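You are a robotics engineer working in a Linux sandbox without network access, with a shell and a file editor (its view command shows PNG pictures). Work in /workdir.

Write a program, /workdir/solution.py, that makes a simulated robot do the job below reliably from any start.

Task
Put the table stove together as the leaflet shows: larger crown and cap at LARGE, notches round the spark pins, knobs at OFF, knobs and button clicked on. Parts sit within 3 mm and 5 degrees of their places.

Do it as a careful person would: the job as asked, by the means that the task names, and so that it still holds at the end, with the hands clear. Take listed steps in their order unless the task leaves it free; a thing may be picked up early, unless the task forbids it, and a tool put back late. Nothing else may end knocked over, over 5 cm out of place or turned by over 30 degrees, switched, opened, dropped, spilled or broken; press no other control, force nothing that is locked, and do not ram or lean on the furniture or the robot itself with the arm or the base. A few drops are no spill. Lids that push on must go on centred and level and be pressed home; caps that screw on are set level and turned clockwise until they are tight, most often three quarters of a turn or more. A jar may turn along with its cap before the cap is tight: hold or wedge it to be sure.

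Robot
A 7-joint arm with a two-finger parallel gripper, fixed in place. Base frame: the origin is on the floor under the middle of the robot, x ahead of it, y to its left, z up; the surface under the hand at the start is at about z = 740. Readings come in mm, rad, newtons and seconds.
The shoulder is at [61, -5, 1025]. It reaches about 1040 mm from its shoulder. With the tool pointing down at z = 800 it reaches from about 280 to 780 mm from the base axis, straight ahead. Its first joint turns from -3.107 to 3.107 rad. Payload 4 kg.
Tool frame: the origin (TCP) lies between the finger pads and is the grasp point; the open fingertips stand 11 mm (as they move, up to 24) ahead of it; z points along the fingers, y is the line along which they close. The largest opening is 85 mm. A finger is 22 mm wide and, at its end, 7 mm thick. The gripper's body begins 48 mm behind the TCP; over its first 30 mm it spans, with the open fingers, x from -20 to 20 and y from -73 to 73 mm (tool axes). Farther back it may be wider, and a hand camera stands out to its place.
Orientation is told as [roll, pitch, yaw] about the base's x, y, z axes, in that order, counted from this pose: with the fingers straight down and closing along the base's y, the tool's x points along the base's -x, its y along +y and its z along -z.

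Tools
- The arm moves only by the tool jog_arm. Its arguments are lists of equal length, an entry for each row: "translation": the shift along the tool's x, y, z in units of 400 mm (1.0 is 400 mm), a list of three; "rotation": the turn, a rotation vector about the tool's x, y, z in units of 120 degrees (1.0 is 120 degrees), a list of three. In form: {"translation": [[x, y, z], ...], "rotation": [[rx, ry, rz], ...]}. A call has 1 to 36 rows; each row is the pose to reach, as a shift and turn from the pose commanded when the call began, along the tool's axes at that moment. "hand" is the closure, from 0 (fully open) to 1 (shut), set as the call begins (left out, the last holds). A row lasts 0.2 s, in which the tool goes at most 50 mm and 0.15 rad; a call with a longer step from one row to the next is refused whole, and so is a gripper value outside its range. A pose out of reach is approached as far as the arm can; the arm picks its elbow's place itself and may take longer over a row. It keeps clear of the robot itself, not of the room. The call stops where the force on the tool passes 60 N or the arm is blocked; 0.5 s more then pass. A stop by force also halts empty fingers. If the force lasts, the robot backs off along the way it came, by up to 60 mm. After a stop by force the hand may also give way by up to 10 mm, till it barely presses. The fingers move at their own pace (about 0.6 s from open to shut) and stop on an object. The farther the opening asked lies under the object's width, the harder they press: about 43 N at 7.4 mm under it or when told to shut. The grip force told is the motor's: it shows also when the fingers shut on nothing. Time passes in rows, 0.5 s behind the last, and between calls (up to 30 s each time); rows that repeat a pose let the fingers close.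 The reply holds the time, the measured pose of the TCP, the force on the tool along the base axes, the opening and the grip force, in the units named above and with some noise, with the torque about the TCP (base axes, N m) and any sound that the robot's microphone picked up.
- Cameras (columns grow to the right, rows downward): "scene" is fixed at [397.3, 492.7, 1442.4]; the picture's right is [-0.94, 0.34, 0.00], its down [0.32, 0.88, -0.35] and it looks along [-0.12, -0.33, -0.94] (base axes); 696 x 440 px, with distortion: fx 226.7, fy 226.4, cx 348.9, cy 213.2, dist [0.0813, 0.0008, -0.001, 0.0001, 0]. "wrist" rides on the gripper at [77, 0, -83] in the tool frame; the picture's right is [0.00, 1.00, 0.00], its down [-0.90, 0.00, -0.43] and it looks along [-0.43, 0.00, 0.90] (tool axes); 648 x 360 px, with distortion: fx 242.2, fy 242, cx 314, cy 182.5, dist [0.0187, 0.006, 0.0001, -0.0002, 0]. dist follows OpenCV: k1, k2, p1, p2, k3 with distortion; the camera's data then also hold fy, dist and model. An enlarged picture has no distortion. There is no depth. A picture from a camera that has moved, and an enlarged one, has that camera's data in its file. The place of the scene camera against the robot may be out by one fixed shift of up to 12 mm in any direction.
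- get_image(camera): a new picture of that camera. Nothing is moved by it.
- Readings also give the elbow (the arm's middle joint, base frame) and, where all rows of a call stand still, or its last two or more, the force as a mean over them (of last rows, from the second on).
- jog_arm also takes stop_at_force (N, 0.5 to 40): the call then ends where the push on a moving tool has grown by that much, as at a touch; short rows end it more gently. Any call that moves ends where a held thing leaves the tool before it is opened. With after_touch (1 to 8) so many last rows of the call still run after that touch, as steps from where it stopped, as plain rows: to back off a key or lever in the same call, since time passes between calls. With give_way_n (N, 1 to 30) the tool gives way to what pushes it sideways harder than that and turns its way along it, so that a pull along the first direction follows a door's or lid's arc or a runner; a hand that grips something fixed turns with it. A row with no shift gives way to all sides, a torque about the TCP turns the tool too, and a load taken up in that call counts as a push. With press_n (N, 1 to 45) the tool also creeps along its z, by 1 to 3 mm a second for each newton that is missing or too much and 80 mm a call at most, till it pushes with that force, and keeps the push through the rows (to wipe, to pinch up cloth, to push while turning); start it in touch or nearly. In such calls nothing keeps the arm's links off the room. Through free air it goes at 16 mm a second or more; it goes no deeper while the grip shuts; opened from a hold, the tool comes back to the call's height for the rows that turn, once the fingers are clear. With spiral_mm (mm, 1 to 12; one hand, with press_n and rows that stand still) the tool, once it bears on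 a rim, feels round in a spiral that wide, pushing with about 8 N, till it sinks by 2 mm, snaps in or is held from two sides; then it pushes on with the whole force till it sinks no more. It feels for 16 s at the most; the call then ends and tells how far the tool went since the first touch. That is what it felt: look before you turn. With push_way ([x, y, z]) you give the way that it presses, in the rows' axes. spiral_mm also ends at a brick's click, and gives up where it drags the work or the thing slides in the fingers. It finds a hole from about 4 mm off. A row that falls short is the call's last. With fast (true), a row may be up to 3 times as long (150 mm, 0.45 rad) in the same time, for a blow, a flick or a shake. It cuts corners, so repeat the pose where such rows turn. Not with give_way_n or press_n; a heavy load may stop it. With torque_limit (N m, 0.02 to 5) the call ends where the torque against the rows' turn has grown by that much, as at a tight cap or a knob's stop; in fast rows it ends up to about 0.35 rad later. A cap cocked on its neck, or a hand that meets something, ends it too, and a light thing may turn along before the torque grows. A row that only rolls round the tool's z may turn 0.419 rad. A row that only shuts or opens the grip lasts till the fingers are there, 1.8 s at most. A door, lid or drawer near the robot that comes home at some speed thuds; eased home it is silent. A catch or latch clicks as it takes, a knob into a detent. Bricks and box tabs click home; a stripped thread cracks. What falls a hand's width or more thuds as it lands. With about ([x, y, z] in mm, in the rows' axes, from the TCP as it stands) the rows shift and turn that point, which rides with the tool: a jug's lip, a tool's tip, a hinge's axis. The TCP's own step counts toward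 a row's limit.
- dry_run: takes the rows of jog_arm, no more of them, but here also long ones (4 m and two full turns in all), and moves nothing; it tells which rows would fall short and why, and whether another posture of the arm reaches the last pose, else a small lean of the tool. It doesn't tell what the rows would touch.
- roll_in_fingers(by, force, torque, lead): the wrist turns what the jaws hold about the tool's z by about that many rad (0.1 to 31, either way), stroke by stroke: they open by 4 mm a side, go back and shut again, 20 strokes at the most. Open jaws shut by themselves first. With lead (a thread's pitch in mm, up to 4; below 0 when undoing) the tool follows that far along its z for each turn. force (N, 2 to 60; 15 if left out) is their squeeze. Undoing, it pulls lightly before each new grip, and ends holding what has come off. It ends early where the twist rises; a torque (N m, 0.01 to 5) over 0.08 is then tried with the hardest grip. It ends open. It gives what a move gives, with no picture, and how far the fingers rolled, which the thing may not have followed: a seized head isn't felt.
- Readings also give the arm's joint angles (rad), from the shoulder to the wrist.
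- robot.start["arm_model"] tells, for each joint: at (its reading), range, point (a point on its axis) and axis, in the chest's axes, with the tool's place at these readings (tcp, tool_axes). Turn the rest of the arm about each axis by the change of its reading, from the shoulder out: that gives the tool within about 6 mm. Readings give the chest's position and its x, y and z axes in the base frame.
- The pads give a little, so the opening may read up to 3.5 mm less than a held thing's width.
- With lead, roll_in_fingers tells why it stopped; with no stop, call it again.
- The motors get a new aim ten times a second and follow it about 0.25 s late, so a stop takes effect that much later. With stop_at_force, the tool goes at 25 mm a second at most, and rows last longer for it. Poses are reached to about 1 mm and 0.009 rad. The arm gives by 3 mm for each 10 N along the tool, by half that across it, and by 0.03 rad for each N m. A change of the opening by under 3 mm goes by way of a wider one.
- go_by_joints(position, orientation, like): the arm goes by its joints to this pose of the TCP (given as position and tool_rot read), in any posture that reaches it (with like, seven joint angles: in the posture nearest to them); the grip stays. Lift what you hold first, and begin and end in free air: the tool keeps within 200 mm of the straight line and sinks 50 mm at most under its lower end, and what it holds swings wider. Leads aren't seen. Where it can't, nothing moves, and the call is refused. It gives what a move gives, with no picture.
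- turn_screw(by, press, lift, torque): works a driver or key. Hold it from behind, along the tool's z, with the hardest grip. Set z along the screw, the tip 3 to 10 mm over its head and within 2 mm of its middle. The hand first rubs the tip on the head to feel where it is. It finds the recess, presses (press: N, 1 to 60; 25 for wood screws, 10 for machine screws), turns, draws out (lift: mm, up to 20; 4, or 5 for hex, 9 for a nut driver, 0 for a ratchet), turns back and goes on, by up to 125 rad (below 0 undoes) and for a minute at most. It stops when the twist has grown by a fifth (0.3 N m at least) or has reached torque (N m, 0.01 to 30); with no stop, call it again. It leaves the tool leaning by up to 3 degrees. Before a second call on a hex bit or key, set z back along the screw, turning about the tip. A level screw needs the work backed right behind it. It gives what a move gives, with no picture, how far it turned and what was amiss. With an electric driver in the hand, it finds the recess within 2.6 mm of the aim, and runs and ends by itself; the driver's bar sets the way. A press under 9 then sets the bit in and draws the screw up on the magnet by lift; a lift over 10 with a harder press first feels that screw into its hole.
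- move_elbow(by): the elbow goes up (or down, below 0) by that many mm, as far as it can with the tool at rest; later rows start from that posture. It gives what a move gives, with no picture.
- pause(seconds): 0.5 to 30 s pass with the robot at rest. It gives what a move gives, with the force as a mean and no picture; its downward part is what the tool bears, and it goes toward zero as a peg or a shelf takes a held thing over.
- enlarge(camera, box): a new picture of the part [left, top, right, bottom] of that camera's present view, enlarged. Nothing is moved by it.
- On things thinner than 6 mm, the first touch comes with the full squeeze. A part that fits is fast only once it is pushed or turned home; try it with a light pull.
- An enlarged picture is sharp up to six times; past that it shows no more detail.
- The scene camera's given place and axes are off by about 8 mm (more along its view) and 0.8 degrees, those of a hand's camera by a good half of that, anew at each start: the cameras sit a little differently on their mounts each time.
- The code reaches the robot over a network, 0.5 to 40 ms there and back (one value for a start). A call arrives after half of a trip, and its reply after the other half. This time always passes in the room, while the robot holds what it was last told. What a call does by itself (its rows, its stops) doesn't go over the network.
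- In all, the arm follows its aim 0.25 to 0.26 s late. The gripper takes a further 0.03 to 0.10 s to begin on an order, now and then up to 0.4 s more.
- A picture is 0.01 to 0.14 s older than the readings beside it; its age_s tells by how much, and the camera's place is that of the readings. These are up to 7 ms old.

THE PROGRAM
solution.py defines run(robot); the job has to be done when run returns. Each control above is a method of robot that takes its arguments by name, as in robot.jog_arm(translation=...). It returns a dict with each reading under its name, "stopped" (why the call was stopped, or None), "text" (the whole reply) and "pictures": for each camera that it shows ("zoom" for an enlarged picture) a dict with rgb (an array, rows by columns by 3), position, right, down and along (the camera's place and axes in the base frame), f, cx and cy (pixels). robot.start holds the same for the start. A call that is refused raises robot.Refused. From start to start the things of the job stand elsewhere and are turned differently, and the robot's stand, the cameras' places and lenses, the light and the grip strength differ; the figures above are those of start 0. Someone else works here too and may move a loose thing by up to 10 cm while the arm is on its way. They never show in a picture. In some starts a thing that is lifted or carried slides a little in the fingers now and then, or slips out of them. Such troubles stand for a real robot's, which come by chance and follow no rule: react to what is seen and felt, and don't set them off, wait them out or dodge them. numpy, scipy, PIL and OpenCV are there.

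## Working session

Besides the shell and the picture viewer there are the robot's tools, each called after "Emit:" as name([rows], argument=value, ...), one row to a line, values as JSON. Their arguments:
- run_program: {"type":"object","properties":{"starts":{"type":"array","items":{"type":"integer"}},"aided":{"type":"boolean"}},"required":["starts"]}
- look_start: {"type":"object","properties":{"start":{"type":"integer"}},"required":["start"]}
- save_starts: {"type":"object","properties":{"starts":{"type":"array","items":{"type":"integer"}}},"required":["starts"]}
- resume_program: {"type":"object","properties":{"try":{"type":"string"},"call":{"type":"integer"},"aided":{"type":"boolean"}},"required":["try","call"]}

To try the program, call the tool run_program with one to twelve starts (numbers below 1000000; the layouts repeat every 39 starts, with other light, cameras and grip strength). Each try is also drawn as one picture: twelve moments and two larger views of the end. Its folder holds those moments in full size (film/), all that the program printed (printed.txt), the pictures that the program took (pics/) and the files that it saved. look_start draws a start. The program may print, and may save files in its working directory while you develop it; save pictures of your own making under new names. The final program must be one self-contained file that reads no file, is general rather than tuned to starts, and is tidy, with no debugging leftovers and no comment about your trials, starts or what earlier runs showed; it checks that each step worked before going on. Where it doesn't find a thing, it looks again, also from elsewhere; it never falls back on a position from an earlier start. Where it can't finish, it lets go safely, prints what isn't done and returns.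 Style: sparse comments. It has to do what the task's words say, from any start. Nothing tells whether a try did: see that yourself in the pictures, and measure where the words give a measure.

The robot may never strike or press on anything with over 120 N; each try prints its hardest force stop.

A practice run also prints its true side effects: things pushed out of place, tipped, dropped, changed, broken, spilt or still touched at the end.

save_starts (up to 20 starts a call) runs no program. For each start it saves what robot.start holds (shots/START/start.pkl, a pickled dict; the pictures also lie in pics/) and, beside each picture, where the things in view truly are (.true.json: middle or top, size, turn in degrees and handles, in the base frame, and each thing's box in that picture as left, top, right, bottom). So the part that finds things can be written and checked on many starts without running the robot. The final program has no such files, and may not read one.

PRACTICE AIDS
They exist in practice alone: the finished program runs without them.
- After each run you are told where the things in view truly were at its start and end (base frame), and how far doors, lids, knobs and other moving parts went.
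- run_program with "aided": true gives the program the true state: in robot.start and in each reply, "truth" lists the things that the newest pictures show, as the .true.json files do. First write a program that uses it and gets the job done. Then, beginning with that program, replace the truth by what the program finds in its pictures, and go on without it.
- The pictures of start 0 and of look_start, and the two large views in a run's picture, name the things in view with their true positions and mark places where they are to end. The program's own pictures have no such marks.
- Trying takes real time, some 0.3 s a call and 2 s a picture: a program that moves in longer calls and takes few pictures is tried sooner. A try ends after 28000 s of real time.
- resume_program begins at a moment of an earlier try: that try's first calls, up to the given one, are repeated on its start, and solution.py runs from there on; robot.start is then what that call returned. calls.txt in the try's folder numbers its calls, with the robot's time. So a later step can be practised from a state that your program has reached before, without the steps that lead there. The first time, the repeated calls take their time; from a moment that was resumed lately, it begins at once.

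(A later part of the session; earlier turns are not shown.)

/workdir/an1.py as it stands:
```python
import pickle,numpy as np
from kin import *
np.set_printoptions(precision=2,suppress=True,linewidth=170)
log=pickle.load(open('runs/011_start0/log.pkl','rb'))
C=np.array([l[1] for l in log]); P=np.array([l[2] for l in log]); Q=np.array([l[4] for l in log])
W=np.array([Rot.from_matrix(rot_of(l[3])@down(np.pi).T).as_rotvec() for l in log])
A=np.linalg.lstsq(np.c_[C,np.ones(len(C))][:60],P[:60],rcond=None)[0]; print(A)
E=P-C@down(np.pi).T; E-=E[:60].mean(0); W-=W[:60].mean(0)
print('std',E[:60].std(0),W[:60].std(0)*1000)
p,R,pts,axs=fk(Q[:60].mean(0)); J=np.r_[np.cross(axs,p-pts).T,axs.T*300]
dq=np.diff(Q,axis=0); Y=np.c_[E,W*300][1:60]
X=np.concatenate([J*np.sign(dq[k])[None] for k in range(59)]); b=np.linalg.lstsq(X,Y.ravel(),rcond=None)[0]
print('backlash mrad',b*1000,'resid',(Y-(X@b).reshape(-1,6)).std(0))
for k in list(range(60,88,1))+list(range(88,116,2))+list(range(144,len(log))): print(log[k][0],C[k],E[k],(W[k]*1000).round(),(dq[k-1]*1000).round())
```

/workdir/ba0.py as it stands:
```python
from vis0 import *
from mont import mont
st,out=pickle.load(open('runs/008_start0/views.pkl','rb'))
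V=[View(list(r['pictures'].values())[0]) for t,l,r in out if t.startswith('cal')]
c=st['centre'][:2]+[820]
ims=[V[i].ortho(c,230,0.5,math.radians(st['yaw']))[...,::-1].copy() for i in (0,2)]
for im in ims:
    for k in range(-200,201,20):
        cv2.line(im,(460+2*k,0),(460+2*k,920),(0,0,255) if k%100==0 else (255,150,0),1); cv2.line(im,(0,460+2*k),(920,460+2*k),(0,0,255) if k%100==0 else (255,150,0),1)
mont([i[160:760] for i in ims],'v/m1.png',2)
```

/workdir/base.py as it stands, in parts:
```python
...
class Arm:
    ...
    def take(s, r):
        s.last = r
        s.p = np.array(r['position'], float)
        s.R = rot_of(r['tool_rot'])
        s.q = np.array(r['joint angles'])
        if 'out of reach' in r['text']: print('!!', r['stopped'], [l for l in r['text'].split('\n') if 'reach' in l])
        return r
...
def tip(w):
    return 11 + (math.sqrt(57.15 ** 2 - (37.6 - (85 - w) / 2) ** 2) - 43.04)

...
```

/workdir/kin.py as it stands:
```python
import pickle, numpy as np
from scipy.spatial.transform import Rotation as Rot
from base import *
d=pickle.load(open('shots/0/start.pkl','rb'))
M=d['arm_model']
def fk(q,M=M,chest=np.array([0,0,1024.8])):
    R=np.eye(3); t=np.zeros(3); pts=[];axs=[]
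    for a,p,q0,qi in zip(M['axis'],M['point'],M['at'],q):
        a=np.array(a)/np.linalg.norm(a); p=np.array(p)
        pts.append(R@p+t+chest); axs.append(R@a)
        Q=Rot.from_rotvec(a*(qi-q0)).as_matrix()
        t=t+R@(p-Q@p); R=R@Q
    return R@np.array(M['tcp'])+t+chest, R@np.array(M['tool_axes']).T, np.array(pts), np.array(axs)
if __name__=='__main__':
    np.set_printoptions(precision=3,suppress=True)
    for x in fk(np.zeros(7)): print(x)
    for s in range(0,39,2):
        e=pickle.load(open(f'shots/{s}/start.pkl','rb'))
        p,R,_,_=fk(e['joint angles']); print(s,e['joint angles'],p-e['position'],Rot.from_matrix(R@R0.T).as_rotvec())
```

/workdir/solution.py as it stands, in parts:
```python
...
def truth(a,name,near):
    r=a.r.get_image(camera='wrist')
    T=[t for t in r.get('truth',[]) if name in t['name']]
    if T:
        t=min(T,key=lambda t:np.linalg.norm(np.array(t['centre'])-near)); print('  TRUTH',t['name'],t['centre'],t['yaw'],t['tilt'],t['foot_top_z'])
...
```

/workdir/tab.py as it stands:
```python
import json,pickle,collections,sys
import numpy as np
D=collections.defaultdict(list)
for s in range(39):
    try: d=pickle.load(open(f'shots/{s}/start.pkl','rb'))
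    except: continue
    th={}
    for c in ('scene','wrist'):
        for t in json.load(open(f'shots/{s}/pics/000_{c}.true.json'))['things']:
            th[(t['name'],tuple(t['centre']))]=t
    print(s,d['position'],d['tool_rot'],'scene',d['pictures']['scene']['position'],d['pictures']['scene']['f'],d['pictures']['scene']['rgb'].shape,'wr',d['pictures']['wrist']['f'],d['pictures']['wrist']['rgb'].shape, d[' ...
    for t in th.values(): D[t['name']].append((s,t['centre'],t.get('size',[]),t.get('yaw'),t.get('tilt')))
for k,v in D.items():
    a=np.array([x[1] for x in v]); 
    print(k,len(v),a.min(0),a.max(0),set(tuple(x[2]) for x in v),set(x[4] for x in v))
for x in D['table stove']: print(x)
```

View /workdir/v/b.png

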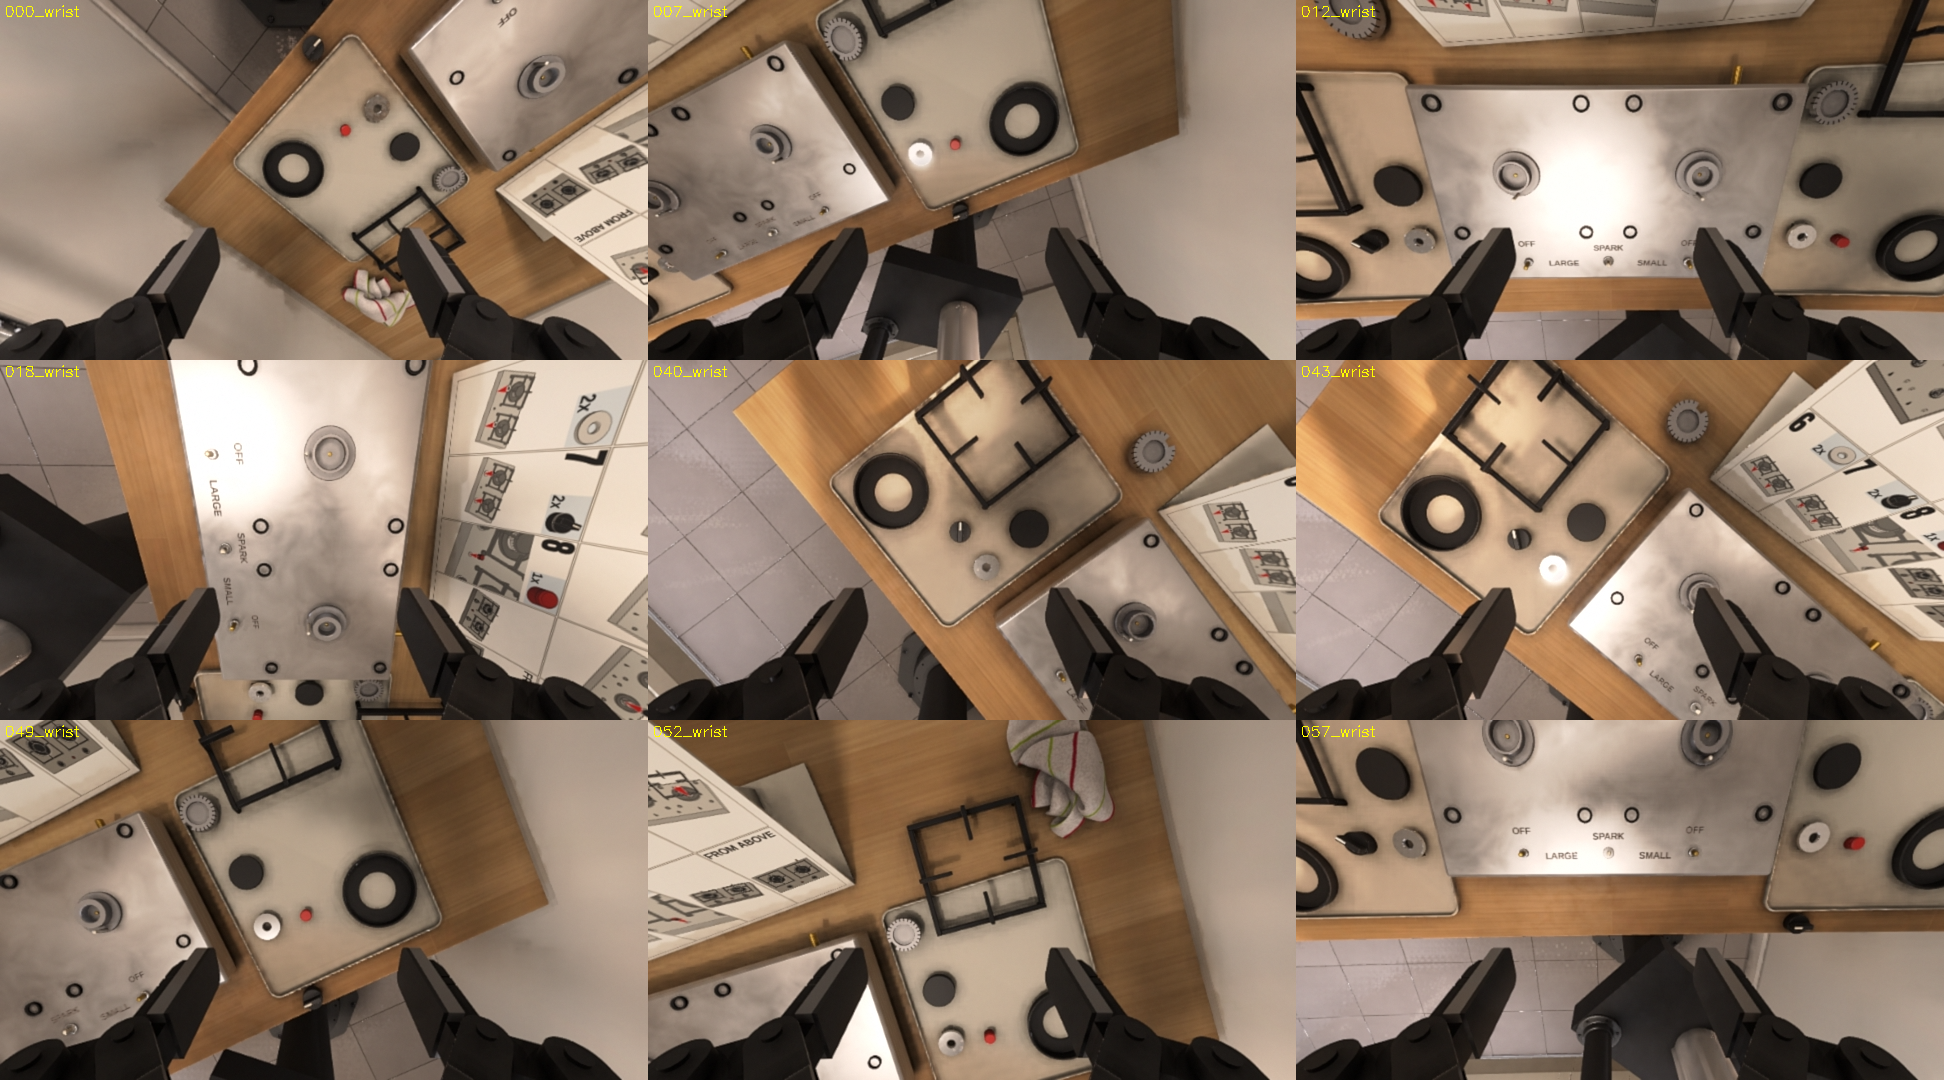

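```bash
mkdir -p /workdir/src /workdir/old; cd /workdir; mv an1.py ba0.py geo*.py tab.py old/
cat > src/a_arm.py <<'E'
"""Puts the table stove together: drip pans, crowns, caps, pan supports, bezels, knobs, button.

Lengths are in mm and angles in rad. A pose is a 4 x 4 matrix in the base frame. A part's frame
lies in the middle of its underside; the stove's lies on its top plate, with y toward the back.
"""
import itertools
import math

import cv2
import numpy as np
from scipy.optimize import least_squares
from scipy.spatial.transform import Rotation


class Trouble(Exception):
    """A step did not go as planned."""


# ---------------------------------------------------------------- geometry

def wrap(angle, period=2 * math.pi):
    return (angle + period / 2) % period - period / 2


def length(vector):
    return float(np.linalg.norm(vector))


def shift(x=0.0, y=0.0, z=0.0):
    pose = np.eye(4)
    pose[:3, 3] = x, y, z
    return pose


def turn(x=0.0, y=0.0, z=0.0):
    pose = np.eye(4)
    pose[:3, :3] = cv2.Rodrigues(np.array([x, y, z], float))[0]
    return pose


def step(six):
    return shift(*six[:3]) @ turn(*six[3:6])


def difference(a, b):
    """Shift and rotation vector that lead from pose a to pose b, in a's axes."""
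    d = np.linalg.inv(a) @ b
    return np.r_[d[:3, 3], Rotation.from_matrix(d[:3, :3]).as_rotvec()]


def carry(pose, points):
    return np.asarray(points, float) @ pose[:3, :3].T + pose[:3, 3]


def local(pose, points):
    return (np.asarray(points, float) - pose[:3, 3]) @ pose[:3, :3]


def heading(pose):
    return math.atan2(pose[1, 0], pose[0, 0])


def lean(pose):
    return math.acos(np.clip(pose[2, 2], -1, 1))


def raised(pose, height):
    return shift(z=height) @ pose


def circle(radius, z, count=48):
    angles = np.arange(count) * 2 * math.pi / count
    return np.c_[radius * np.cos(angles), radius * np.sin(angles), np.full(count, float(z))]


def box(xs, ys, zs):
    return np.array(list(itertools.product(xs, ys, zs)), float)


# ---------------------------------------------------------------- arm

SHOULDER = np.array([60.0, 0.0, 1024.8])
UPPER_ARM, FOREARM, HAND = 420.8, 314.3, 309.6
NEAREST, FARTHEST = 253.0, 724.0
DOWN = turn(x=math.pi)
CAMERA = np.array([77.0, 0.0, -83.0])
FULL_OPENING = 85.0


def fingertip(opening):
    """How far the fingertips stand ahead of the TCP."""
    return math.sqrt(57.15 ** 2 - (opening / 2 - 4.9) ** 2) - 32.04


def wrist_of(tool):
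    return tool[:3, 3] - HAND * tool[:3, 2] - SHOULDER


def azimuth(point):
    return math.atan2(point[1] - SHOULDER[1], point[0] - SHOULDER[0])


def posture(tool):
    """Joint angles with the elbow up."""
    wrist = wrist_of(tool)
    span = length(wrist)
    swing = math.atan2(wrist[1], wrist[0])
    bend = math.acos(np.clip((span ** 2 - UPPER_ARM ** 2 - FOREARM ** 2) / (2 * UPPER_ARM * FOREARM), -1, 1))
    lift = math.acos(wrist[2] / span) - math.atan2(FOREARM * math.sin(bend), UPPER_ARM + FOREARM * math.cos(bend))
    m = turn(y=-lift - bend) @ turn(z=-swing) @ tool @ turn(z=math.pi)
    return np.array([swing, lift, 0.0, bend, -math.atan2(m[1, 2], m[0, 2]),
                     math.acos(np.clip(m[2, 2], -1, 1)), -math.atan2(m[2, 1], -m[2, 0])])


def reachable(tool):
    wrist = wrist_of(tool)
    if not NEAREST <= length(wrist) <= FARTHEST or length(wrist[:2]) < 120:
        return False
    q = posture(tool)
    return abs(q[4]) < 1.3 and 0.17 < q[5] < 1.97 and abs(q[6]) < 2.65


def within_reach(tool):
    """The pose, moved toward or away from the robot as far as the reach demands."""
    wrist = wrist_of(tool)
    radius = length(wrist[:2])
    least = math.sqrt(max((NEAREST + 1) ** 2 - wrist[2] ** 2, 125 ** 2))
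    most = math.sqrt((FARTHEST - 1) ** 2 - wrist[2] ** 2)
    return shift(*wrist[:2] * (np.clip(radius, least, most) / radius - 1)) @ tool


def spin_and_tilt(tool):
    """The tool's turn about the vertical, counted from outward, and its tilt in its own axes."""
    axis = np.cross([0, 0, -1], tool[:3, 2])
    tilt = axis / max(length(axis), 1e-9) * math.acos(np.clip(-tool[2, 2], -1, 1))
    plumb = turn(*-tilt) @ tool
    return wrap(heading(plumb) - azimuth(tool[:3, 3])), tilt @ plumb[:3, :3]


class Arm:
    """Moves the tool to poses in the base frame.

    Rows count from the commanded pose, which no reading tells and which the arm meets only to
    about a millimetre, so it is tracked here with a Kalman filter.
    """
    SCATTER = np.diag([0.6 ** 2] * 3 + [0.002 ** 2] * 3)

    def __init__(self, robot):
        self.robot = robot
        self.sounds = []
        self.read(robot.start)
        self.forget()

    def read(self, reply):
        self.pose = shift(*reply['position'])
        self.pose[:3, :3] = Rotation.from_euler('xyz', reply['tool_rot']).as_matrix() @ np.diag([-1, 1, -1])
        self.joints = np.array(reply['joint angles'])
        self.opening = reply['opening']
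        self.force = np.array(reply.get('mean force', reply['contact_force']))
        self.stopped = reply.get('stopped')
        self.short = 'out of reach' in reply['text']
        self.sounds += [word for word in str(reply.get('heard', '')).replace(',', ' ').split()]
        return reply

    def forget(self):
        self.aim, self.doubt = self.pose.copy(), self.SCATTER.copy()

    def track(self, aim):
        way = aim[:3, 3] - self.aim[:3, 3]
        moved = np.abs(difference(self.aim, aim)).max() > 1e-6
        self.aim = aim
        if not moved or length(self.force) > 8:
            return
        spread = np.eye(6)
        spread[:3, 3:] = np.cross(way, np.eye(3))
        self.doubt = spread @ self.doubt @ spread.T + self.SCATTER * (0.01 + length(way) / 1000)
        gain = self.doubt @ np.linalg.inv(self.doubt + self.SCATTER)
        error = difference(aim, self.pose).reshape(2, 3) @ aim[:3, :3].T
        change = gain @ error.ravel()
        self.aim = aim @ step((change.reshape(2, 3) @ aim[:3, :3]).ravel())
        self.doubt = self.doubt - gain @ self.doubt

    def follow(self, poses, **options):
        """Runs through the poses; returns whether the last one was reached."""
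        while poses:
            rows = np.array([difference(self.aim, pose) for pose in poses[:36]])
            rows /= [400] * 3 + [math.radians(120)] * 3
            count = max(1, np.cumprod(np.abs(rows).max(1) < 0.99).sum())
            self.read(self.robot.jog_arm(translation=rows[:count, :3].tolist(),
                                         rotation=rows[:count, 3:].tolist(), **options))
            if self.stopped or self.short or 'press_n' in options:
                self.forget()
                return False
            self.track(poses[count - 1])
            poses = poses[count:]
        return True

    def line(self, goal, pace=35.0, rest=0, **options):
        way = difference(self.aim, goal)
        count = max(1, math.ceil(length(way[:3]) / pace), math.ceil(length(way[3:]) / 0.12))
        poses = [self.aim @ step(way * k / count) for k in range(1, count + 1)]
        return self.follow(poses + poses[-1:] * rest, **options)

    def sweep(self, goals):
        """Goes through free air by way of the goals, never turning the wrist through its stop."""
        poses, start = [], self.aim
        spin, tilt = spin_and_tilt(start)
        spin = self.joints[6] + wrap(spin - self.joints[6])
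        for goal in goals:
            goal_spin, goal_tilt = spin_and_tilt(goal)
            for t in np.linspace(0, 1, 120):
                point = start[:3, 3] * (1 - t) + goal[:3, 3] * t
                facing = azimuth(point) + spin * (1 - t) + goal_spin * t
                poses.append(within_reach(shift(*point) @ turn(z=facing) @ DOWN
                                          @ turn(*tilt * (1 - t) + goal_tilt * t)))
            start, spin, tilt = goal, goal_spin, goal_tilt
        rows = [self.aim]
        for pose, following in zip(poses, poses[1:]):
            way = difference(rows[-1], following)
            if length(way[:3]) > 36 or length(way[3:]) > 0.12:
                rows.append(pose)
        if not self.follow(rows[1:] + poses[-1:] * 2):
            raise Trouble(f'the arm was stopped on its way: {self.stopped or "out of reach"}')

    def settle(self, goal):
        """Goes to the goal by the joints, into the posture with the elbow up."""
        angles = Rotation.from_matrix(goal[:3, :3] @ np.diag([-1, 1, -1])).as_euler('xyz')
        self.read(self.robot.go_by_joints(position=goal[:3, 3].tolist(), orientation=angles.tolist(),
                                          like=posture(goal).tolist()))
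        self.forget()

    def grip(self, opening):
        self.follow([self.aim] * 4, hand=float(np.clip(1 - opening / FULL_OPENING, 0, 1)))
E
cat > src/b_view.py <<'E'


# ---------------------------------------------------------------- pictures

def finger_solids(opening):
    """Convex pieces of the two fingers in the tool frame."""
    y, z = opening / 2, fingertip(opening)
    pieces = [np.r_[box((-11, 11), (y, y + 7), (z, z - 38)), box((-8, 8), (y + 14,), (z - 5, z - 38))],
              np.r_[box((-11, 11), (y, y + 14), (z - 36,)), box((-20, 20), (y - 2, y + 32), (z - 42, z - 60))],
              np.r_[box((-20, 20), (y - 2, y + 32), (z - 58,)), box((-20, 20), (0, 73), (-60, -85))]]
    return [piece * [1, side, 1] for piece in pieces for side in (1, -1)]


class View:
    """A picture of the wrist camera, with the camera's pose corrected by its mounting error."""

    def __init__(self, picture, mount, tool, opening):
        self.rgb = np.ascontiguousarray(picture['rgb'])
        self.grey = cv2.GaussianBlur(self.rgb[..., 1].astype(np.float32), (0, 0), 0.7)
        u, _, v = np.linalg.svd(np.array([picture['right'], picture['down'], picture['along']], float).T)
        self.given = shift(*picture['position'])
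        self.given[:3, :3] = u @ v
        self.focal = np.array([picture['f'], picture.get('fy', picture['f'])])
        self.centre = np.array([picture['cx'], picture['cy']]) - 0.5
        self.distortion = picture.get('dist')
        self.size = np.array(self.grey.shape[::-1])
        self.tool, self.opening = tool, opening
        self.remount(mount)

    def remount(self, mount):
        self.camera = self.given @ step(mount)
        self.eye = self.camera[:3, 3]
        self.clear = np.zeros(self.grey.shape, np.uint8)
        self.clear[2:-2, 2:-2] = 1
        for piece in finger_solids(self.opening):
            self.hide(carry(self.tool, piece + 0.7 * np.sign(piece - piece.mean(0))))

    def hide(self, solid):
        hull = cv2.convexHull(np.clip(self.project(solid), -2e4, 2e4).astype(np.int32))
        cv2.fillConvexPoly(self.clear, hull, 0)

    def project(self, points, camera=None):
        d = local(self.camera if camera is None else camera, points)
        xy = d[..., :2] / np.maximum(d[..., 2:], 1.0)
        if self.distortion is not None:
            k1, k2, p1, p2 = self.distortion[:4]
            x, y = xy[..., 0], xy[..., 1]
            r2 = np.minimum(x * x + y * y, 4.0)
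            grow = 1 + k1 * r2 + k2 * r2 * r2 + 2 * p1 * y + 2 * p2 * x
            xy = np.stack([x * grow + p2 * r2, y * grow + p1 * r2], -1)
        return xy * self.focal + self.centre

    def scale(self, point):
        """Pixels for a millimetre at the point."""
        return self.focal[0] / max(local(self.camera, point)[2], 1.0)

    def pick(self, image, pixels):
        flat = np.clip(pixels, -9, 9e3).astype(np.float32).reshape(-1, pixels.shape[-2], 2)
        return cv2.remap(image, flat, None, cv2.INTER_LINEAR).reshape(pixels.shape[:-1] + image.shape[2:])

    def sees(self, pixels):
        return self.pick(self.clear, pixels) > 0

    def slopes(self, pixels, across, span):
        """The brightness gradient on lines through the pixels; returns it and the offsets."""
        stride = max(0.5, span / 10)
        offsets = np.arange(-round(span / stride) - 2, round(span / stride) + 3) * stride
        profile = self.pick(self.grey, pixels[:, None] + offsets[:, None] * across[:, None])
        return (profile[:, 2:] - profile[:, :-2]) / (2 * stride), offsets[1:-1]


class Plan:
    """A view redrawn as seen from straight above, true to scale at one height."""

    def __init__(self, view, middle, half, grain=1.5):
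        self.view, self.grain = view, grain
        ticks = np.arange(-half, half + grain / 2, grain)
        x, y = np.meshgrid(ticks, ticks)
        self.points = np.stack([x, y, 0 * x], -1) + middle
        pixels = view.project(self.points)
        blur = 0.4 * grain * view.scale(np.asarray(middle))
        self.grey = view.pick(cv2.GaussianBlur(view.grey, (0, 0), blur), pixels)
        self.clear = cv2.erode(view.sees(pixels).astype(np.uint8), np.ones((3, 3)))

    def gradient(self):
        """The direction of the brightness gradient as a complex number, fading where it is weak."""
        soft = cv2.GaussianBlur(np.log(self.grey + 25), (0, 0), 1.0)
        field = (np.gradient(soft, axis=1) + 1j * np.gradient(soft, axis=0)) * self.clear
        return field / np.sqrt(np.abs(field) ** 2 + 0.04 ** 2)

    def match(self, field, points, directions):
        """For each place, how well the field agrees with the directions at the points around it."""
        cells = np.round(points[:, :2] / self.grain).astype(int)
        half = np.abs(cells).max()
        kernel = np.zeros((2 * half + 1, 2 * half + 1), complex)
        np.add.at(kernel, (cells[:, 1] + half, cells[:, 0] + half), directions / len(points))
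        return sum(cv2.filter2D(part(field).astype(np.float32), -1, part(kernel).astype(np.float32),
                                borderType=cv2.BORDER_CONSTANT) for part in (np.real, np.imag))

    def peaks(self, score, least, count, apart=12.0):
        size = 2 * int(apart / self.grain) + 1
        tops = np.argwhere((score >= cv2.dilate(score, np.ones((size, size)))) & (score > least))
        return sorted(map(tuple, tops), key=lambda cell: -score[cell])[:count]


class Shape:
    """What a thing looks like: convex solids that stand out dark, and lines drawn on it.

    A line is points, directions across it and a sign: 1 where it gets lighter along these
    directions, 0 where that depends on the light.
    """

    def __init__(self, solids=(), lines=()):
        self.solids, self.lines = list(solids), list(lines)
        self.corners = np.concatenate(self.solids + [line[0] for line in self.lines])

    def edges(self, view, pose):
        """Points on the edges in sight, their pixels, the directions across them and their signs."""
        found = []
        hulls = []
        for solid in self.solids:
            pixels = view.project(carry(pose, solid))
            order = cv2.convexHull(pixels.astype(np.float32), returnPoints=False)[:, 0]
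            corners, flat = solid[order], pixels[order]
            sides = np.roll(flat, -1, 0) - flat
            spans = np.maximum(np.linalg.norm(sides, axis=1), 1e-6)
            outward = sides[:, ::-1] * [1, -1] / spans[:, None]
            hulls.append((outward, (outward * flat).sum(1)))
            count = int(np.clip(spans.sum() / 3, 24, 400 / (1 + len(self.solids) // 3)))
            along = np.interp((np.arange(count) + 0.5) / count * spans.sum(),
                              np.r_[0, spans.cumsum()], np.arange(len(spans) + 1))
            i, t = along.astype(int), (along % 1)[:, None]
            found.append([corners[i] * (1 - t) + np.roll(corners, -1, 0)[i] * t, outward[i], np.ones(count)])
        for k, entry in enumerate(found if len(found) > 1 else ()):
            pixels = view.project(carry(pose, entry[0]))
            bare = np.all([(pixels @ outward.T - offset).max(1) > 1.5
                           for j, (outward, offset) in enumerate(hulls) if j != k], 0)
            found[k] = [column[bare] for column in entry]
        for points, across, sign in self.lines:
            tangent = np.cross([0, 0, 1], across)
            pixels = view.project(carry(pose, np.stack([points, points + 0.1 * tangent, points + 0.1 * across])))
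            normal = (pixels[1] - pixels[0])[:, ::-1] * [1, -1]
            normal *= np.sign((normal * (pixels[2] - pixels[0])).sum(1))[:, None]
            normal /= np.maximum(np.linalg.norm(normal, axis=1), 1e-9)[:, None]
            found.append([points, normal, np.full(len(points), sign)])
        points, across, signs = (np.concatenate(column) for column in zip(*found))
        pixels = view.project(carry(pose, points))
        seen = view.sees(pixels + 2 * across) & view.sees(pixels - 2 * across)
        return points[seen], pixels[seen], across[seen], signs[seen], seen.mean()


def ring_line(radius, z, sign, count=48, gap=0.0):
    points = circle(radius, z, count)
    points = points[np.abs(np.arctan2(points[:, 1], points[:, 0])) >= gap]
    return points, points * [1, 1, 0] / radius, sign


def straight_line(start, end, across, count):
    t = (np.arange(count)[:, None] + 0.5) / count
    return np.array(start) * (1 - t) + np.array(end) * t, np.tile(np.array(across, float), (count, 1)), 1


def edge_offsets(view, pixels, across, signs, span):
    """How far the picture's edges lie from the pixels, and how distinct they are (0 to 1)."""
    slopes, offsets = view.slopes(pixels, across, span)
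    slopes = np.where(signs[:, None] == 0, np.abs(slopes), slopes * signs[:, None])
    middle = slopes[:, 1:-1]
    crests = np.where((middle >= slopes[:, :-2]) & (middle >= slopes[:, 2:]), middle, 0)
    i = (crests * (1 - 0.5 * (offsets[1:-1] / offsets[-1]) ** 2)).argmax(1)
    k = np.arange(len(i))
    before, best, after = slopes[k, i], slopes[k, i + 1], slopes[k, i + 2]
    fine = np.clip(0.5 * (before - after) / np.minimum(before - 2 * best + after, -1e-6), -0.5, 0.5)
    return offsets[i + 1] + fine * (offsets[1] - offsets[0]), np.clip((crests[k, i] - 1.5) / 4, 0, 1)


class Fit:
    """The pose at which a shape's edges lie on those in the views.

    slack tells how far the pose may be from the guess, as shifts and turns in its own axes. Dark
    outlines look a little larger or smaller than they are, by swell pixels.
    """

    def __init__(self, shape, guess, views, slack, search=4.0, swell=None):
        state = np.zeros(7)
        state[6] = swell or 0.0
        weights = 1 / np.r_[np.maximum(slack, 1e-5), 0.4 if swell is None else 1e-4] ** 2
        prior = state.copy()
        self.score = self.sight = 0.0
        for reach in (1.0, 1.0, 0.6, 0.35, 0.2, 0.0, 0.0):
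            self.pose = guess @ step(state)
            normal, pull = np.diag(weights), weights * (prior - state)
            rows, scores, sights = [], [], []
            for view in views:
                points, pixels, across, signs, sight = shape.edges(view, self.pose)
                sights.append(sight)
                if len(points) < 8:
                    continue
                scale = view.scale(self.pose[:3, 3])
                span = max(reach * search * scale, 1.5, 0.5 * scale)
                offsets, distinct = edge_offsets(view, pixels, across, signs, span)
                nudges = np.diag([0.01] * 3 + [1e-4] * 3 + [0])[:6]
                moved = view.project(np.stack([carry(guess @ step(state + nudge), points) for nudge in nudges]))
                jacobian = np.c_[((moved - pixels) * across).sum(2).T / nudges.diagonal(), signs]
                rows.append((jacobian, offsets - state[6] * signs, distinct, span))
            if not rows:
                self.score = 0.0
                break
            change = np.zeros(7)
            for narrow in (1.2, 0.8, 0.55, 0.55):
                a, b, scores = normal.copy(), pull.copy(), []
                for jacobian, offsets, distinct, span in rows:
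                    miss = offsets - jacobian @ change
                    trust = distinct * np.clip(1 - (miss / (narrow * span)) ** 2, 0, 1) ** 2
                    scores.append(np.mean(distinct * (np.abs(miss) < 0.45 * span)))
                    trust *= min(1.0, 60 / len(trust)) / (0.25 * span) ** 2
                    a += jacobian.T @ (jacobian * trust[:, None])
                    b += jacobian.T @ (offsets * trust)
                change = np.linalg.solve(a, b)
            state += change
            self.scores, self.score, self.sight = scores, float(np.mean(scores)), max(sights)
        self.pose, self.swell, self.change = guess @ step(state), state[6], state[:6]
E
python3 - <<'E'
import pickle,numpy as np
exec(open('/workdir/src/a_arm.py').read())
from kin import fk
rng=np.random.default_rng(0)
for k in range(8):
    T=shift(rng.uniform(350,650),rng.uniform(-300,300),rng.uniform(770,950))@turn(z=rng.uniform(-2,2))@DOWN@turn(rng.uniform(-.2,.2),rng.uniform(-.4,.4),0)
    q=posture(T); p,R,_,_=fk(q); print(q.round(2),(p-T[:3,3]).round(1),np.abs(R-T[:3,:3]).max().round(3),reachable(T),spin_and_tilt(T)[0])
print([round(fingertip(w),2) for w in (0,18,50,85)])
import base; print([round(base.tip(w),2) for w in (0,18,50,85)])
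E
```

```text
[-0.06  0.79  0.    1.73  0.57  0.69 -2.33] [-0.   1.2 -0. ] 0.0 True -1.6542948075513257
[0.49 0.77 0.   1.39 0.35 1.25 1.09] [-0.8  1.2 -0.1] 0.0 True 1.4564292524410938
[-0.51  0.75  0.    1.23 -0.09  1.04 -0.74] [0.8 1.1 0.1] 0.0 True -0.8246520044612264
[-0.03  0.6   0.    2.15  0.35  0.33 -1.8 ] [0.  1.3 0. ] 0.0 True -1.3813677233498265
[-0.19  0.57  0.    1.4  -0.07  1.3   2.13] [0.2 1.3 0.1] 0.0 True 2.069347560723699
[-0.06  0.8   0.    1.53  0.15  0.91  0.85] [0.  1.4 0. ] 0.0 True 1.019380618890282
[ 0.41  0.57  0.    1.45 -0.14  1.19 -0.92] [-0.4  1.3  0.1] 0.0 True -1.0610827579709041
[-0.29  0.59  0.    1.78 -0.2   0.69  1.99] [0.4 1.3 0.1] 0.0 True 1.765864093652099
[24.9, 24.96, 21.46, 11.0]
[24.9, 24.96, 21.46, 11.0]
```

```bash
cd /workdir
cat >> src/b_view.py <<'E'


class Eye:
    """The wrist camera."""
    RAY = 0.17      # the line of sight that is used, off the tool's z: clear of the fingers

    def __init__(self, arm):
        self.arm = arm
        self.mount = np.zeros(6)
        picture = arm.robot.start['pictures']['wrist']
        self.wide = View(picture, self.mount, arm.pose, arm.opening)
        self.in_tool = np.linalg.inv(arm.pose) @ self.wide.given

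    def picture(self, points=None, margin=10.0):
        """A new picture, enlarged around the points if there are any."""
        if points is None:
            picture = self.arm.robot.get_image(camera='wrist')['pictures']['wrist']
        else:
            camera = self.arm.pose @ self.in_tool @ step(self.mount)
            pixels = self.wide.project(points, camera)
            border = margin * self.wide.focal[0] / length(points.mean(0) - camera[:3, 3])
            size = np.clip(np.ptp(pixels, axis=0) + 2 * border, self.wide.size / 6, self.wide.size)
            corner = np.clip((pixels.min(0) + pixels.max(0) - size) / 2, 0, self.wide.size - size)
            frame = [int(value) for value in np.r_[corner, corner + size]]
            picture = self.arm.robot.enlarge(camera='wrist', box=frame)['pictures']['zoom']
        given = View(picture, self.mount, self.arm.pose, self.arm.opening).given
        return View(picture, self.mount, given @ np.linalg.inv(self.in_tool), self.arm.opening)

    def viewpoints(self, target, distance, facing=None, slant=0.0):
        """Tool poses in reach that show the target, as nearly at this slant as can be."""
        facing = azimuth(target) if facing is None else facing
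        for extra in sorted(np.arange(-0.8, 0.81, 0.08), key=abs):
            tool = turn(z=facing) @ DOWN @ turn(y=self.RAY + slant + extra)
            ray = np.array([-math.sin(self.RAY), 0, math.cos(self.RAY)])
            tool[:3, 3] = target - carry(tool, CAMERA + distance * ray)
            if reachable(tool):
                yield tool
E
cat > src/c_stove.py <<'E'


# ---------------------------------------------------------------- the stove

STOVE_HEIGHT = 54.6
FOOT_RINGS = box((-191, -29, 29, 191), (-61, 101), (0,))
RING = Shape([np.r_[circle(9.5, 0), circle(9.5, 4)]])


def ring_places(view, middle):
    """Where the view shows something like the black rings for the supports' feet."""
    plan = Plan(view, middle + [0, 0, 2], 520)
    outer, inner = circle(10, 0), circle(5.5, 0)
    outward = np.exp(1j * np.arctan2(outer[:, 1], outer[:, 0]))
    field = plan.gradient()
    score = np.minimum(plan.match(field, outer, outward), plan.match(field, inner, -outward))
    return np.array([plan.points[cell] - [0, 0, 2] for cell in plan.peaks(score, 0.45, 24)]).reshape(-1, 3)


def stove_from_rings(places):
    """The stove's pose that explains most of the places, if it explains at least five."""
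    best, most = None, 4.0
    for a, b in itertools.permutations(places, 2):
        for i, j in itertools.combinations(FOOT_RINGS, 2):
            if length(j - i) < 100 or abs(length(b - a) / length(j - i) - 1) > 0.05:
                continue
            facing = math.atan2(*(b - a)[1::-1]) - math.atan2(*(j - i)[1::-1])
            pose = shift(*(a + b) / 2) @ turn(z=facing) @ shift(*-(i + j) / 2)
            misses = np.linalg.norm(carry(pose, FOOT_RINGS)[:, None] - places, axis=2).min(1)
            count = np.sum((misses < 10) * (1 - misses / 100))
            if count > most and pose[:2, 1] @ (pose[:2, 3] - SHOULDER[:2]) > 0:
                best, most = pose, count
    return best


def ring_sightings(view, stove, search):
    """Pairs of a ring's middle on the stove and its pixel in the view."""
    sightings = []
    for ring in FOOT_RINGS:
        fit = Fit(RING, stove @ shift(*ring), [view], [5, 5, 0, 0, 0, 0], search)
        if fit.score > 0.85 and fit.sight > 0.95:
            sightings.append((ring + [0, 0, 2], view.project(carry(fit.pose, [0, 0, 2]))))
    return sightings


def calibrate(views, stove):
    """The camera's mounting error, the stove's pose and the misfit in pixels, from the rings."""
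    sightings = []
    for view in views:
        near = stove_from_rings(ring_places(view, stove[:3, 3]))
        if near is not None and length(near[:3, 3] - stove[:3, 3]) < 40:
            sightings += [(view, *pair) for pair in ring_sightings(view, near, 4.0)]
    if len(sightings) < 20:
        return None

    def placed(x):
        return stove @ shift(*x[6:9]) @ turn(z=x[9])

    def misses(x):
        mount, pose = step(x), placed(x)
        return np.concatenate([view.project(carry(pose, point), view.given @ mount) - pixel
                               for view, point, pixel in sightings])

    result = least_squares(misses, np.zeros(10), loss='soft_l1', f_scale=0.3,
                           x_scale=[1, 1, 1, 0.003, 0.003, 0.003, 1, 1, 1, 0.003])
    return result.x[:6], placed(result.x), float(np.median(np.abs(result.fun)))
E
cat > src/x_collect.py <<'E'

import pickle, time
def run(robot):
    arm = Arm(robot); eye = Eye(arm)
    rec = []; truth = {}
    for name in ('get_image', 'enlarge'):
        def hook(f):
            def g(**kw):
                r = f(**kw)
                for t in r.get('truth', []): truth[(t['name'], tuple(t['centre']))] = t
                g.last = r; LAST[0] = r
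                return r
            return g
        setattr(robot, name, hook(getattr(robot, name)))
    LAST = [None]
    def keep(tag, v):
        rec.append((tag, list(LAST[0]['pictures'].values())[0], v.tool, v.opening)); return v
    plate = 740 + STOVE_HEIGHT
    stove = None
    for k, az in enumerate((0.45, 0.0, 0.9, -0.5)):
        target = np.array([60 + 470 * math.cos(az), 470 * math.sin(az), plate])
        goal = next(eye.viewpoints(target, 380, slant=0.1))
        arm.settle(goal) if k == 0 else arm.sweep([goal])
        print('settled', difference(goal, arm.pose).round(3), arm.joints, posture(goal).round(2))
        v = keep('first', eye.picture())
        pl = ring_places(v, target); stove = stove_from_rings(pl)
        print('first', az, len(pl), stove is not None)
        if stove is not None: break
    views = []
    back = heading(stove) + math.pi / 2
    for facing, slant, dist in ((0, 0.1, 270), (1.57, -0.1, 340), (1.57, 0.45, 300), (0, -0.3, 250), (-1.57, 0.45, 300), (-1.57, -0.1, 340)):
        goal = next(eye.viewpoints(carry(stove, [0, 20, 0]), dist, back + facing, slant), None)
        if goal is None: print('no view', facing, slant); continue
        arm.sweep([goal]); print('  err', difference(goal, arm.pose).round(3), difference(goal, arm.aim).round(3)[:3], arm.joints[[2,6]])
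        views.append(keep('cal', eye.picture()))
    eye.mount, stove, miss = calibrate(views, stove)
    print('mount', eye.mount.round(4), stove[:3, 3].round(2), round(math.degrees(heading(stove)), 2), miss)
    for x, y in ((-420, 130), (-400, -120), (0, -170), (400, -120), (420, 130)):
        goal = next(eye.viewpoints(carry(stove, [x, y, -STOVE_HEIGHT]), 350))
        arm.sweep([goal]); keep('survey', eye.picture())
    things = [t for t in truth.values() if not any(w in t['name'] for w in ('tray', 'leaflet', 'cloth', 'stove'))]
    things.sort(key=lambda t: -local(stove, t['centre'])[0])
    for t in things:
        c = np.array(t['centre']); s = np.array(t['size']) / 2
        pts = c + box((-s[0], s[0]), (-s[1], s[1]), (-s[2], s[2]))
        goal = next(eye.viewpoints(c, 240 if s[0] < 80 else 300))
        arm.sweep([raised(arm.aim, 20), goal]); keep(('wide', t), eye.picture()); keep(('top', t), eye.picture(pts))
        goal = next(eye.viewpoints(c, 240 if s[0] < 80 else 300, slant=0.5), None)
        arm.sweep([goal]); keep(('side', t), eye.picture(pts))
    pickle.dump(dict(rec=rec, truth=list(truth.values()), mount=eye.mount, stove=stove), open('data.pkl', 'wb'))
    print('cpu', time.process_time())
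E
cat src/a_arm.py src/b_view.py src/c_stove.py src/x_collect.py > solution.py
```

```text
(no output)
```

Emit:
run_program(starts=[16,22], aided=true)

```text
start 16: the program crashed; ended at 90 s after 90 calls; force stops 0; side effects: none; picture: runs/013_start16/film.png
truly, at the start (base frame, mm): table stove middle [491.0, -21.0, 780.0], turned -93.0 degrees; drip pan middle [361.0, 450.0, 751.0], turned -90.0 degrees; large notched crown middle [691.0, 271.0, 750.0], turned 158.0 degrees; large flame cap middle [493.0, 277.0, 750.0], turned -90.0 degrees; square pan support middle [541.0, 427.0, 767.0], turned -90.0 degrees; knob bezel middle [405.0, 270.0, 753.0], turned -90.0 degrees; drip pan middle [351.0, -483.0, 751.0], turned -75.0 degrees; small notched crown middle [652.0, -316.0, 751.0], turned 35.0 degrees; small flame cap middle [518.0, -324.0, 750.0], turned -167.0 degrees; square pan support middle [541.0, -467.0, 767.0], turned -90.0 degrees; knob bezel middle [405.0, -310.0, 753.0], turned -90.0 degrees; pointer knob middle [339.0, 332.0, 756.0], turned -122.0 degrees; pointer knob middle [407.0, -358.0, 756.0], turned -89.0 degrees; spark button middle [330.0, -390.0, 751.0], turned -175.0 degrees; stove leaflet middle [808.0, -77.0, 873.0], turned -87.0 degrees
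truly, at the end (base frame, mm): table stove middle [491.0, -21.0, 780.0], turned -93.0 degrees; drip pan middle [361.0, 450.0, 751.0], turned -90.0 degrees; large notched crown middle [691.0, 271.0, 750.0], turned 158.0 degrees; large flame cap middle [493.0, 277.0, 750.0], turned -90.0 degrees; square pan support middle [541.0, 427.0, 767.0], turned -90.0 degrees; knob bezel middle [405.0, 270.0, 753.0], turned -90.0 degrees; drip pan middle [351.0, -483.0, 751.0], turned -75.0 degrees; small notched crown middle [652.0, -316.0, 751.0], turned 35.0 degrees; small flame cap middle [518.0, -324.0, 750.0], turned -167.0 degrees; square pan support middle [541.0, -467.0, 767.0], turned -90.0 degrees; knob bezel middle [405.0, -310.0, 753.0], turned -90.0 degrees; pointer knob middle [339.0, 332.0, 756.0], turned -122.0 degrees; pointer knob middle [407.0, -358.0, 756.0], turned -89.0 degrees; spark button middle [330.0, -390.0, 751.0], turned -175.0 degrees; large burner tray middle [465.0, 375.0, 745.0], turned -90.0 degrees
settled [-0.327  0.231 -0.329 -0.003  0.001  0.003] [ 0.614 -0.024  0.162  1.836  0.009  1.061 -0.007] [ 0.45 -0.02  0.    1.83  0.    1.06 -0.  ]
first 0.45 11 True
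  err [ 0.792  0.13   0.551  0.001  0.    -0.003] [0.582 0.033 0.349] [0.403 0.07 ]
  err [ 1.153  0.232  1.604 -0.002  0.002 -0.005] [0.54  0.187 0.699] [0.201 1.78 ]
  err [ 7.540e-01 -2.034e+00  7.140e-01 -2.000e-03  3.000e-03  5.000e-03] [ 0.201 -0.936  0.335] [0.119 2.372]
  err [ 8.750e-01  4.000e-02 -1.106e+00 -2.000e-03 -1.000e-03  2.000e-03] [ 0.325  0.021 -0.371] [0.555 0.234]
  err [-1.207  0.951  0.174  0.002  0.003 -0.003] [-0.463  0.443  0.145] [ 1.087 -1.751]
  err [-7.320e-01 -1.060e-01 -1.636e+00  3.000e-03 -3.000e-03 -1.000e-03] [-0.217 -0.006 -0.542] [ 1.019 -1.326]
mount [ 6.5830e-01  3.0334e+00 -1.5502e+00  2.6000e-03 -2.5000e-03 -9.1000e-03] [491.25 -22.   794.55] -92.67 0.0641196160831754
Traceback (most recent call last):
  File "solution.py", line 601, in run
    c = np.array(t['centre']); s = np.array(t['size']) / 2
                                            ~^^^^^^^^
KeyError: 'size'

start 22: the program crashed; ended at 92 s after 91 calls; force stops 0; side effects: none; picture: runs/013_start22/film.png
truly, at the start (base frame, mm): table stove middle [297.0, 484.0, 780.0], turned -46.0 degrees; drip pan middle [-134.0, 715.0, 751.0], turned -45.0 degrees; large notched crown middle [242.0, 821.0, 750.0], turned 39.0 degrees; large flame cap middle [82.0, 686.0, 750.0], turned -45.0 degrees; square pan support middle [10.0, 826.0, 767.0], turned -45.0 degrees; knob bezel middle [25.0, 619.0, 753.0], turned -45.0 degrees; drip pan middle [546.0, 65.0, 751.0], turned 86.0 degrees; small notched crown middle [560.0, 355.0, 754.0], turned 162.0 degrees; small flame cap middle [502.0, 266.0, 750.0], turned -45.0 degrees; square pan support middle [702.0, 304.0, 766.0], turned 133.0 degrees; knob bezel middle [435.0, 209.0, 753.0],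 turned -45.0 degrees; pointer knob middle [-23.0, 668.0, 756.0], turned 5.0 degrees; pointer knob middle [347.0, 101.0, 752.0], turned 45.0 degrees; spark button middle [472.0, 158.0, 751.0], turned -12.0 degrees; small burner tray middle [552.0, 177.0, 745.0], turned -45.0 degrees
truly, at the end (base frame, mm): table stove middle [297.0, 484.0, 780.0], turned -46.0 degrees; drip pan middle [-134.0, 715.0, 751.0], turned -45.0 degrees; large notched crown middle [242.0, 821.0, 750.0], turned 39.0 degrees; large flame cap middle [82.0, 686.0, 750.0], turned -45.0 degrees; square pan support middle [10.0, 826.0, 767.0], turned -45.0 degrees; knob bezel middle [25.0, 619.0, 753.0], turned -45.0 degrees; drip pan middle [546.0, 65.0, 751.0], turned 86.0 degrees; small notched crown middle [560.0, 355.0, 754.0], turned 162.0 degrees; small flame cap middle [502.0, 266.0, 750.0], turned -45.0 degrees; square pan support middle [702.0, 304.0, 766.0], turned 133.0 degrees; knob bezel middle [435.0, 209.0, 753.0], turned -45.0 degrees; pointer knob middle [-23.0, 668.0, 756.0], turned 5.0 degrees; pointer knob middle [347.0, 101.0, 752.0], turned 45.0 degrees; spark button middle [472.0, 158.0, 751.0], turned -12.0 degrees; large burner tray middle [-7.0, 735.0, 745.0], turned -45.0 degrees
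settled [ 0.248  0.088 -0.066 -0.004 -0.001  0.001] [ 0.19  -0.01  -0.255  1.822  0.     1.061  0.003] [ 0.45 -0.02  0.    1.83  0.    1.06 -0.  ]
first 0.45 9 True
  err [-0.058 -1.034 -1.448  0.006  0.004 -0.003] [-0.103 -0.792 -1.275] [-0.501 -0.808]
  err [ 0.139 -0.306  0.43   0.005 -0.002 -0.   ] [ 0.079 -0.089  0.301] [-0.901  0.979]
  err [-0.449 -0.721 -0.391 -0.005 -0.001 -0.003] [-0.15  -0.228 -0.206] [-1.155  1.389]
  err [ 0.059 -0.043 -0.395  0.005 -0.003 -0.002] [-0.02  -0.034 -0.211] [-0.412 -0.489]
  err [-0.135 -0.059 -0.087 -0.002 -0.     0.001] [-0.04  -0.064 -0.022] [ 0.073 -2.15 ]
  err [-0.378  0.211  0.093  0.002 -0.002 -0.001] [-0.094  0.087  0.024] [-0.035 -2.016]
mount [ 1.3263e+00  1.0772e+00  3.6109e+00  5.5000e-03  6.6000e-03 -1.0000e-04] [296.32 484.   794.76] -45.58 0.06350820541919688
Traceback (most recent call last):
  File "solution.py", line 601, in run
    c = np.array(t['centre']); s = np.array(t['size']) / 2
                                            ~^^^^^^^^
KeyError: 'size'
```

```bash
cd /workdir
sed -i "s/things = \[t for t in truth.values() if not any/things = [t for t in truth.values() if 'size' in t and not any/; s/arm.sweep(\[goal\]); print('  err'.*/arm.sweep([goal])/; /print('settled'/d" src/x_collect.py
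sed -i "s/    things.sort/    print([t for t in truth.values() if 'size' not in t][:2])\n    things.sort/" src/x_collect.py
cat src/a_arm.py src/b_view.py src/c_stove.py src/x_collect.py > solution.py
```

```text
(no output)
```

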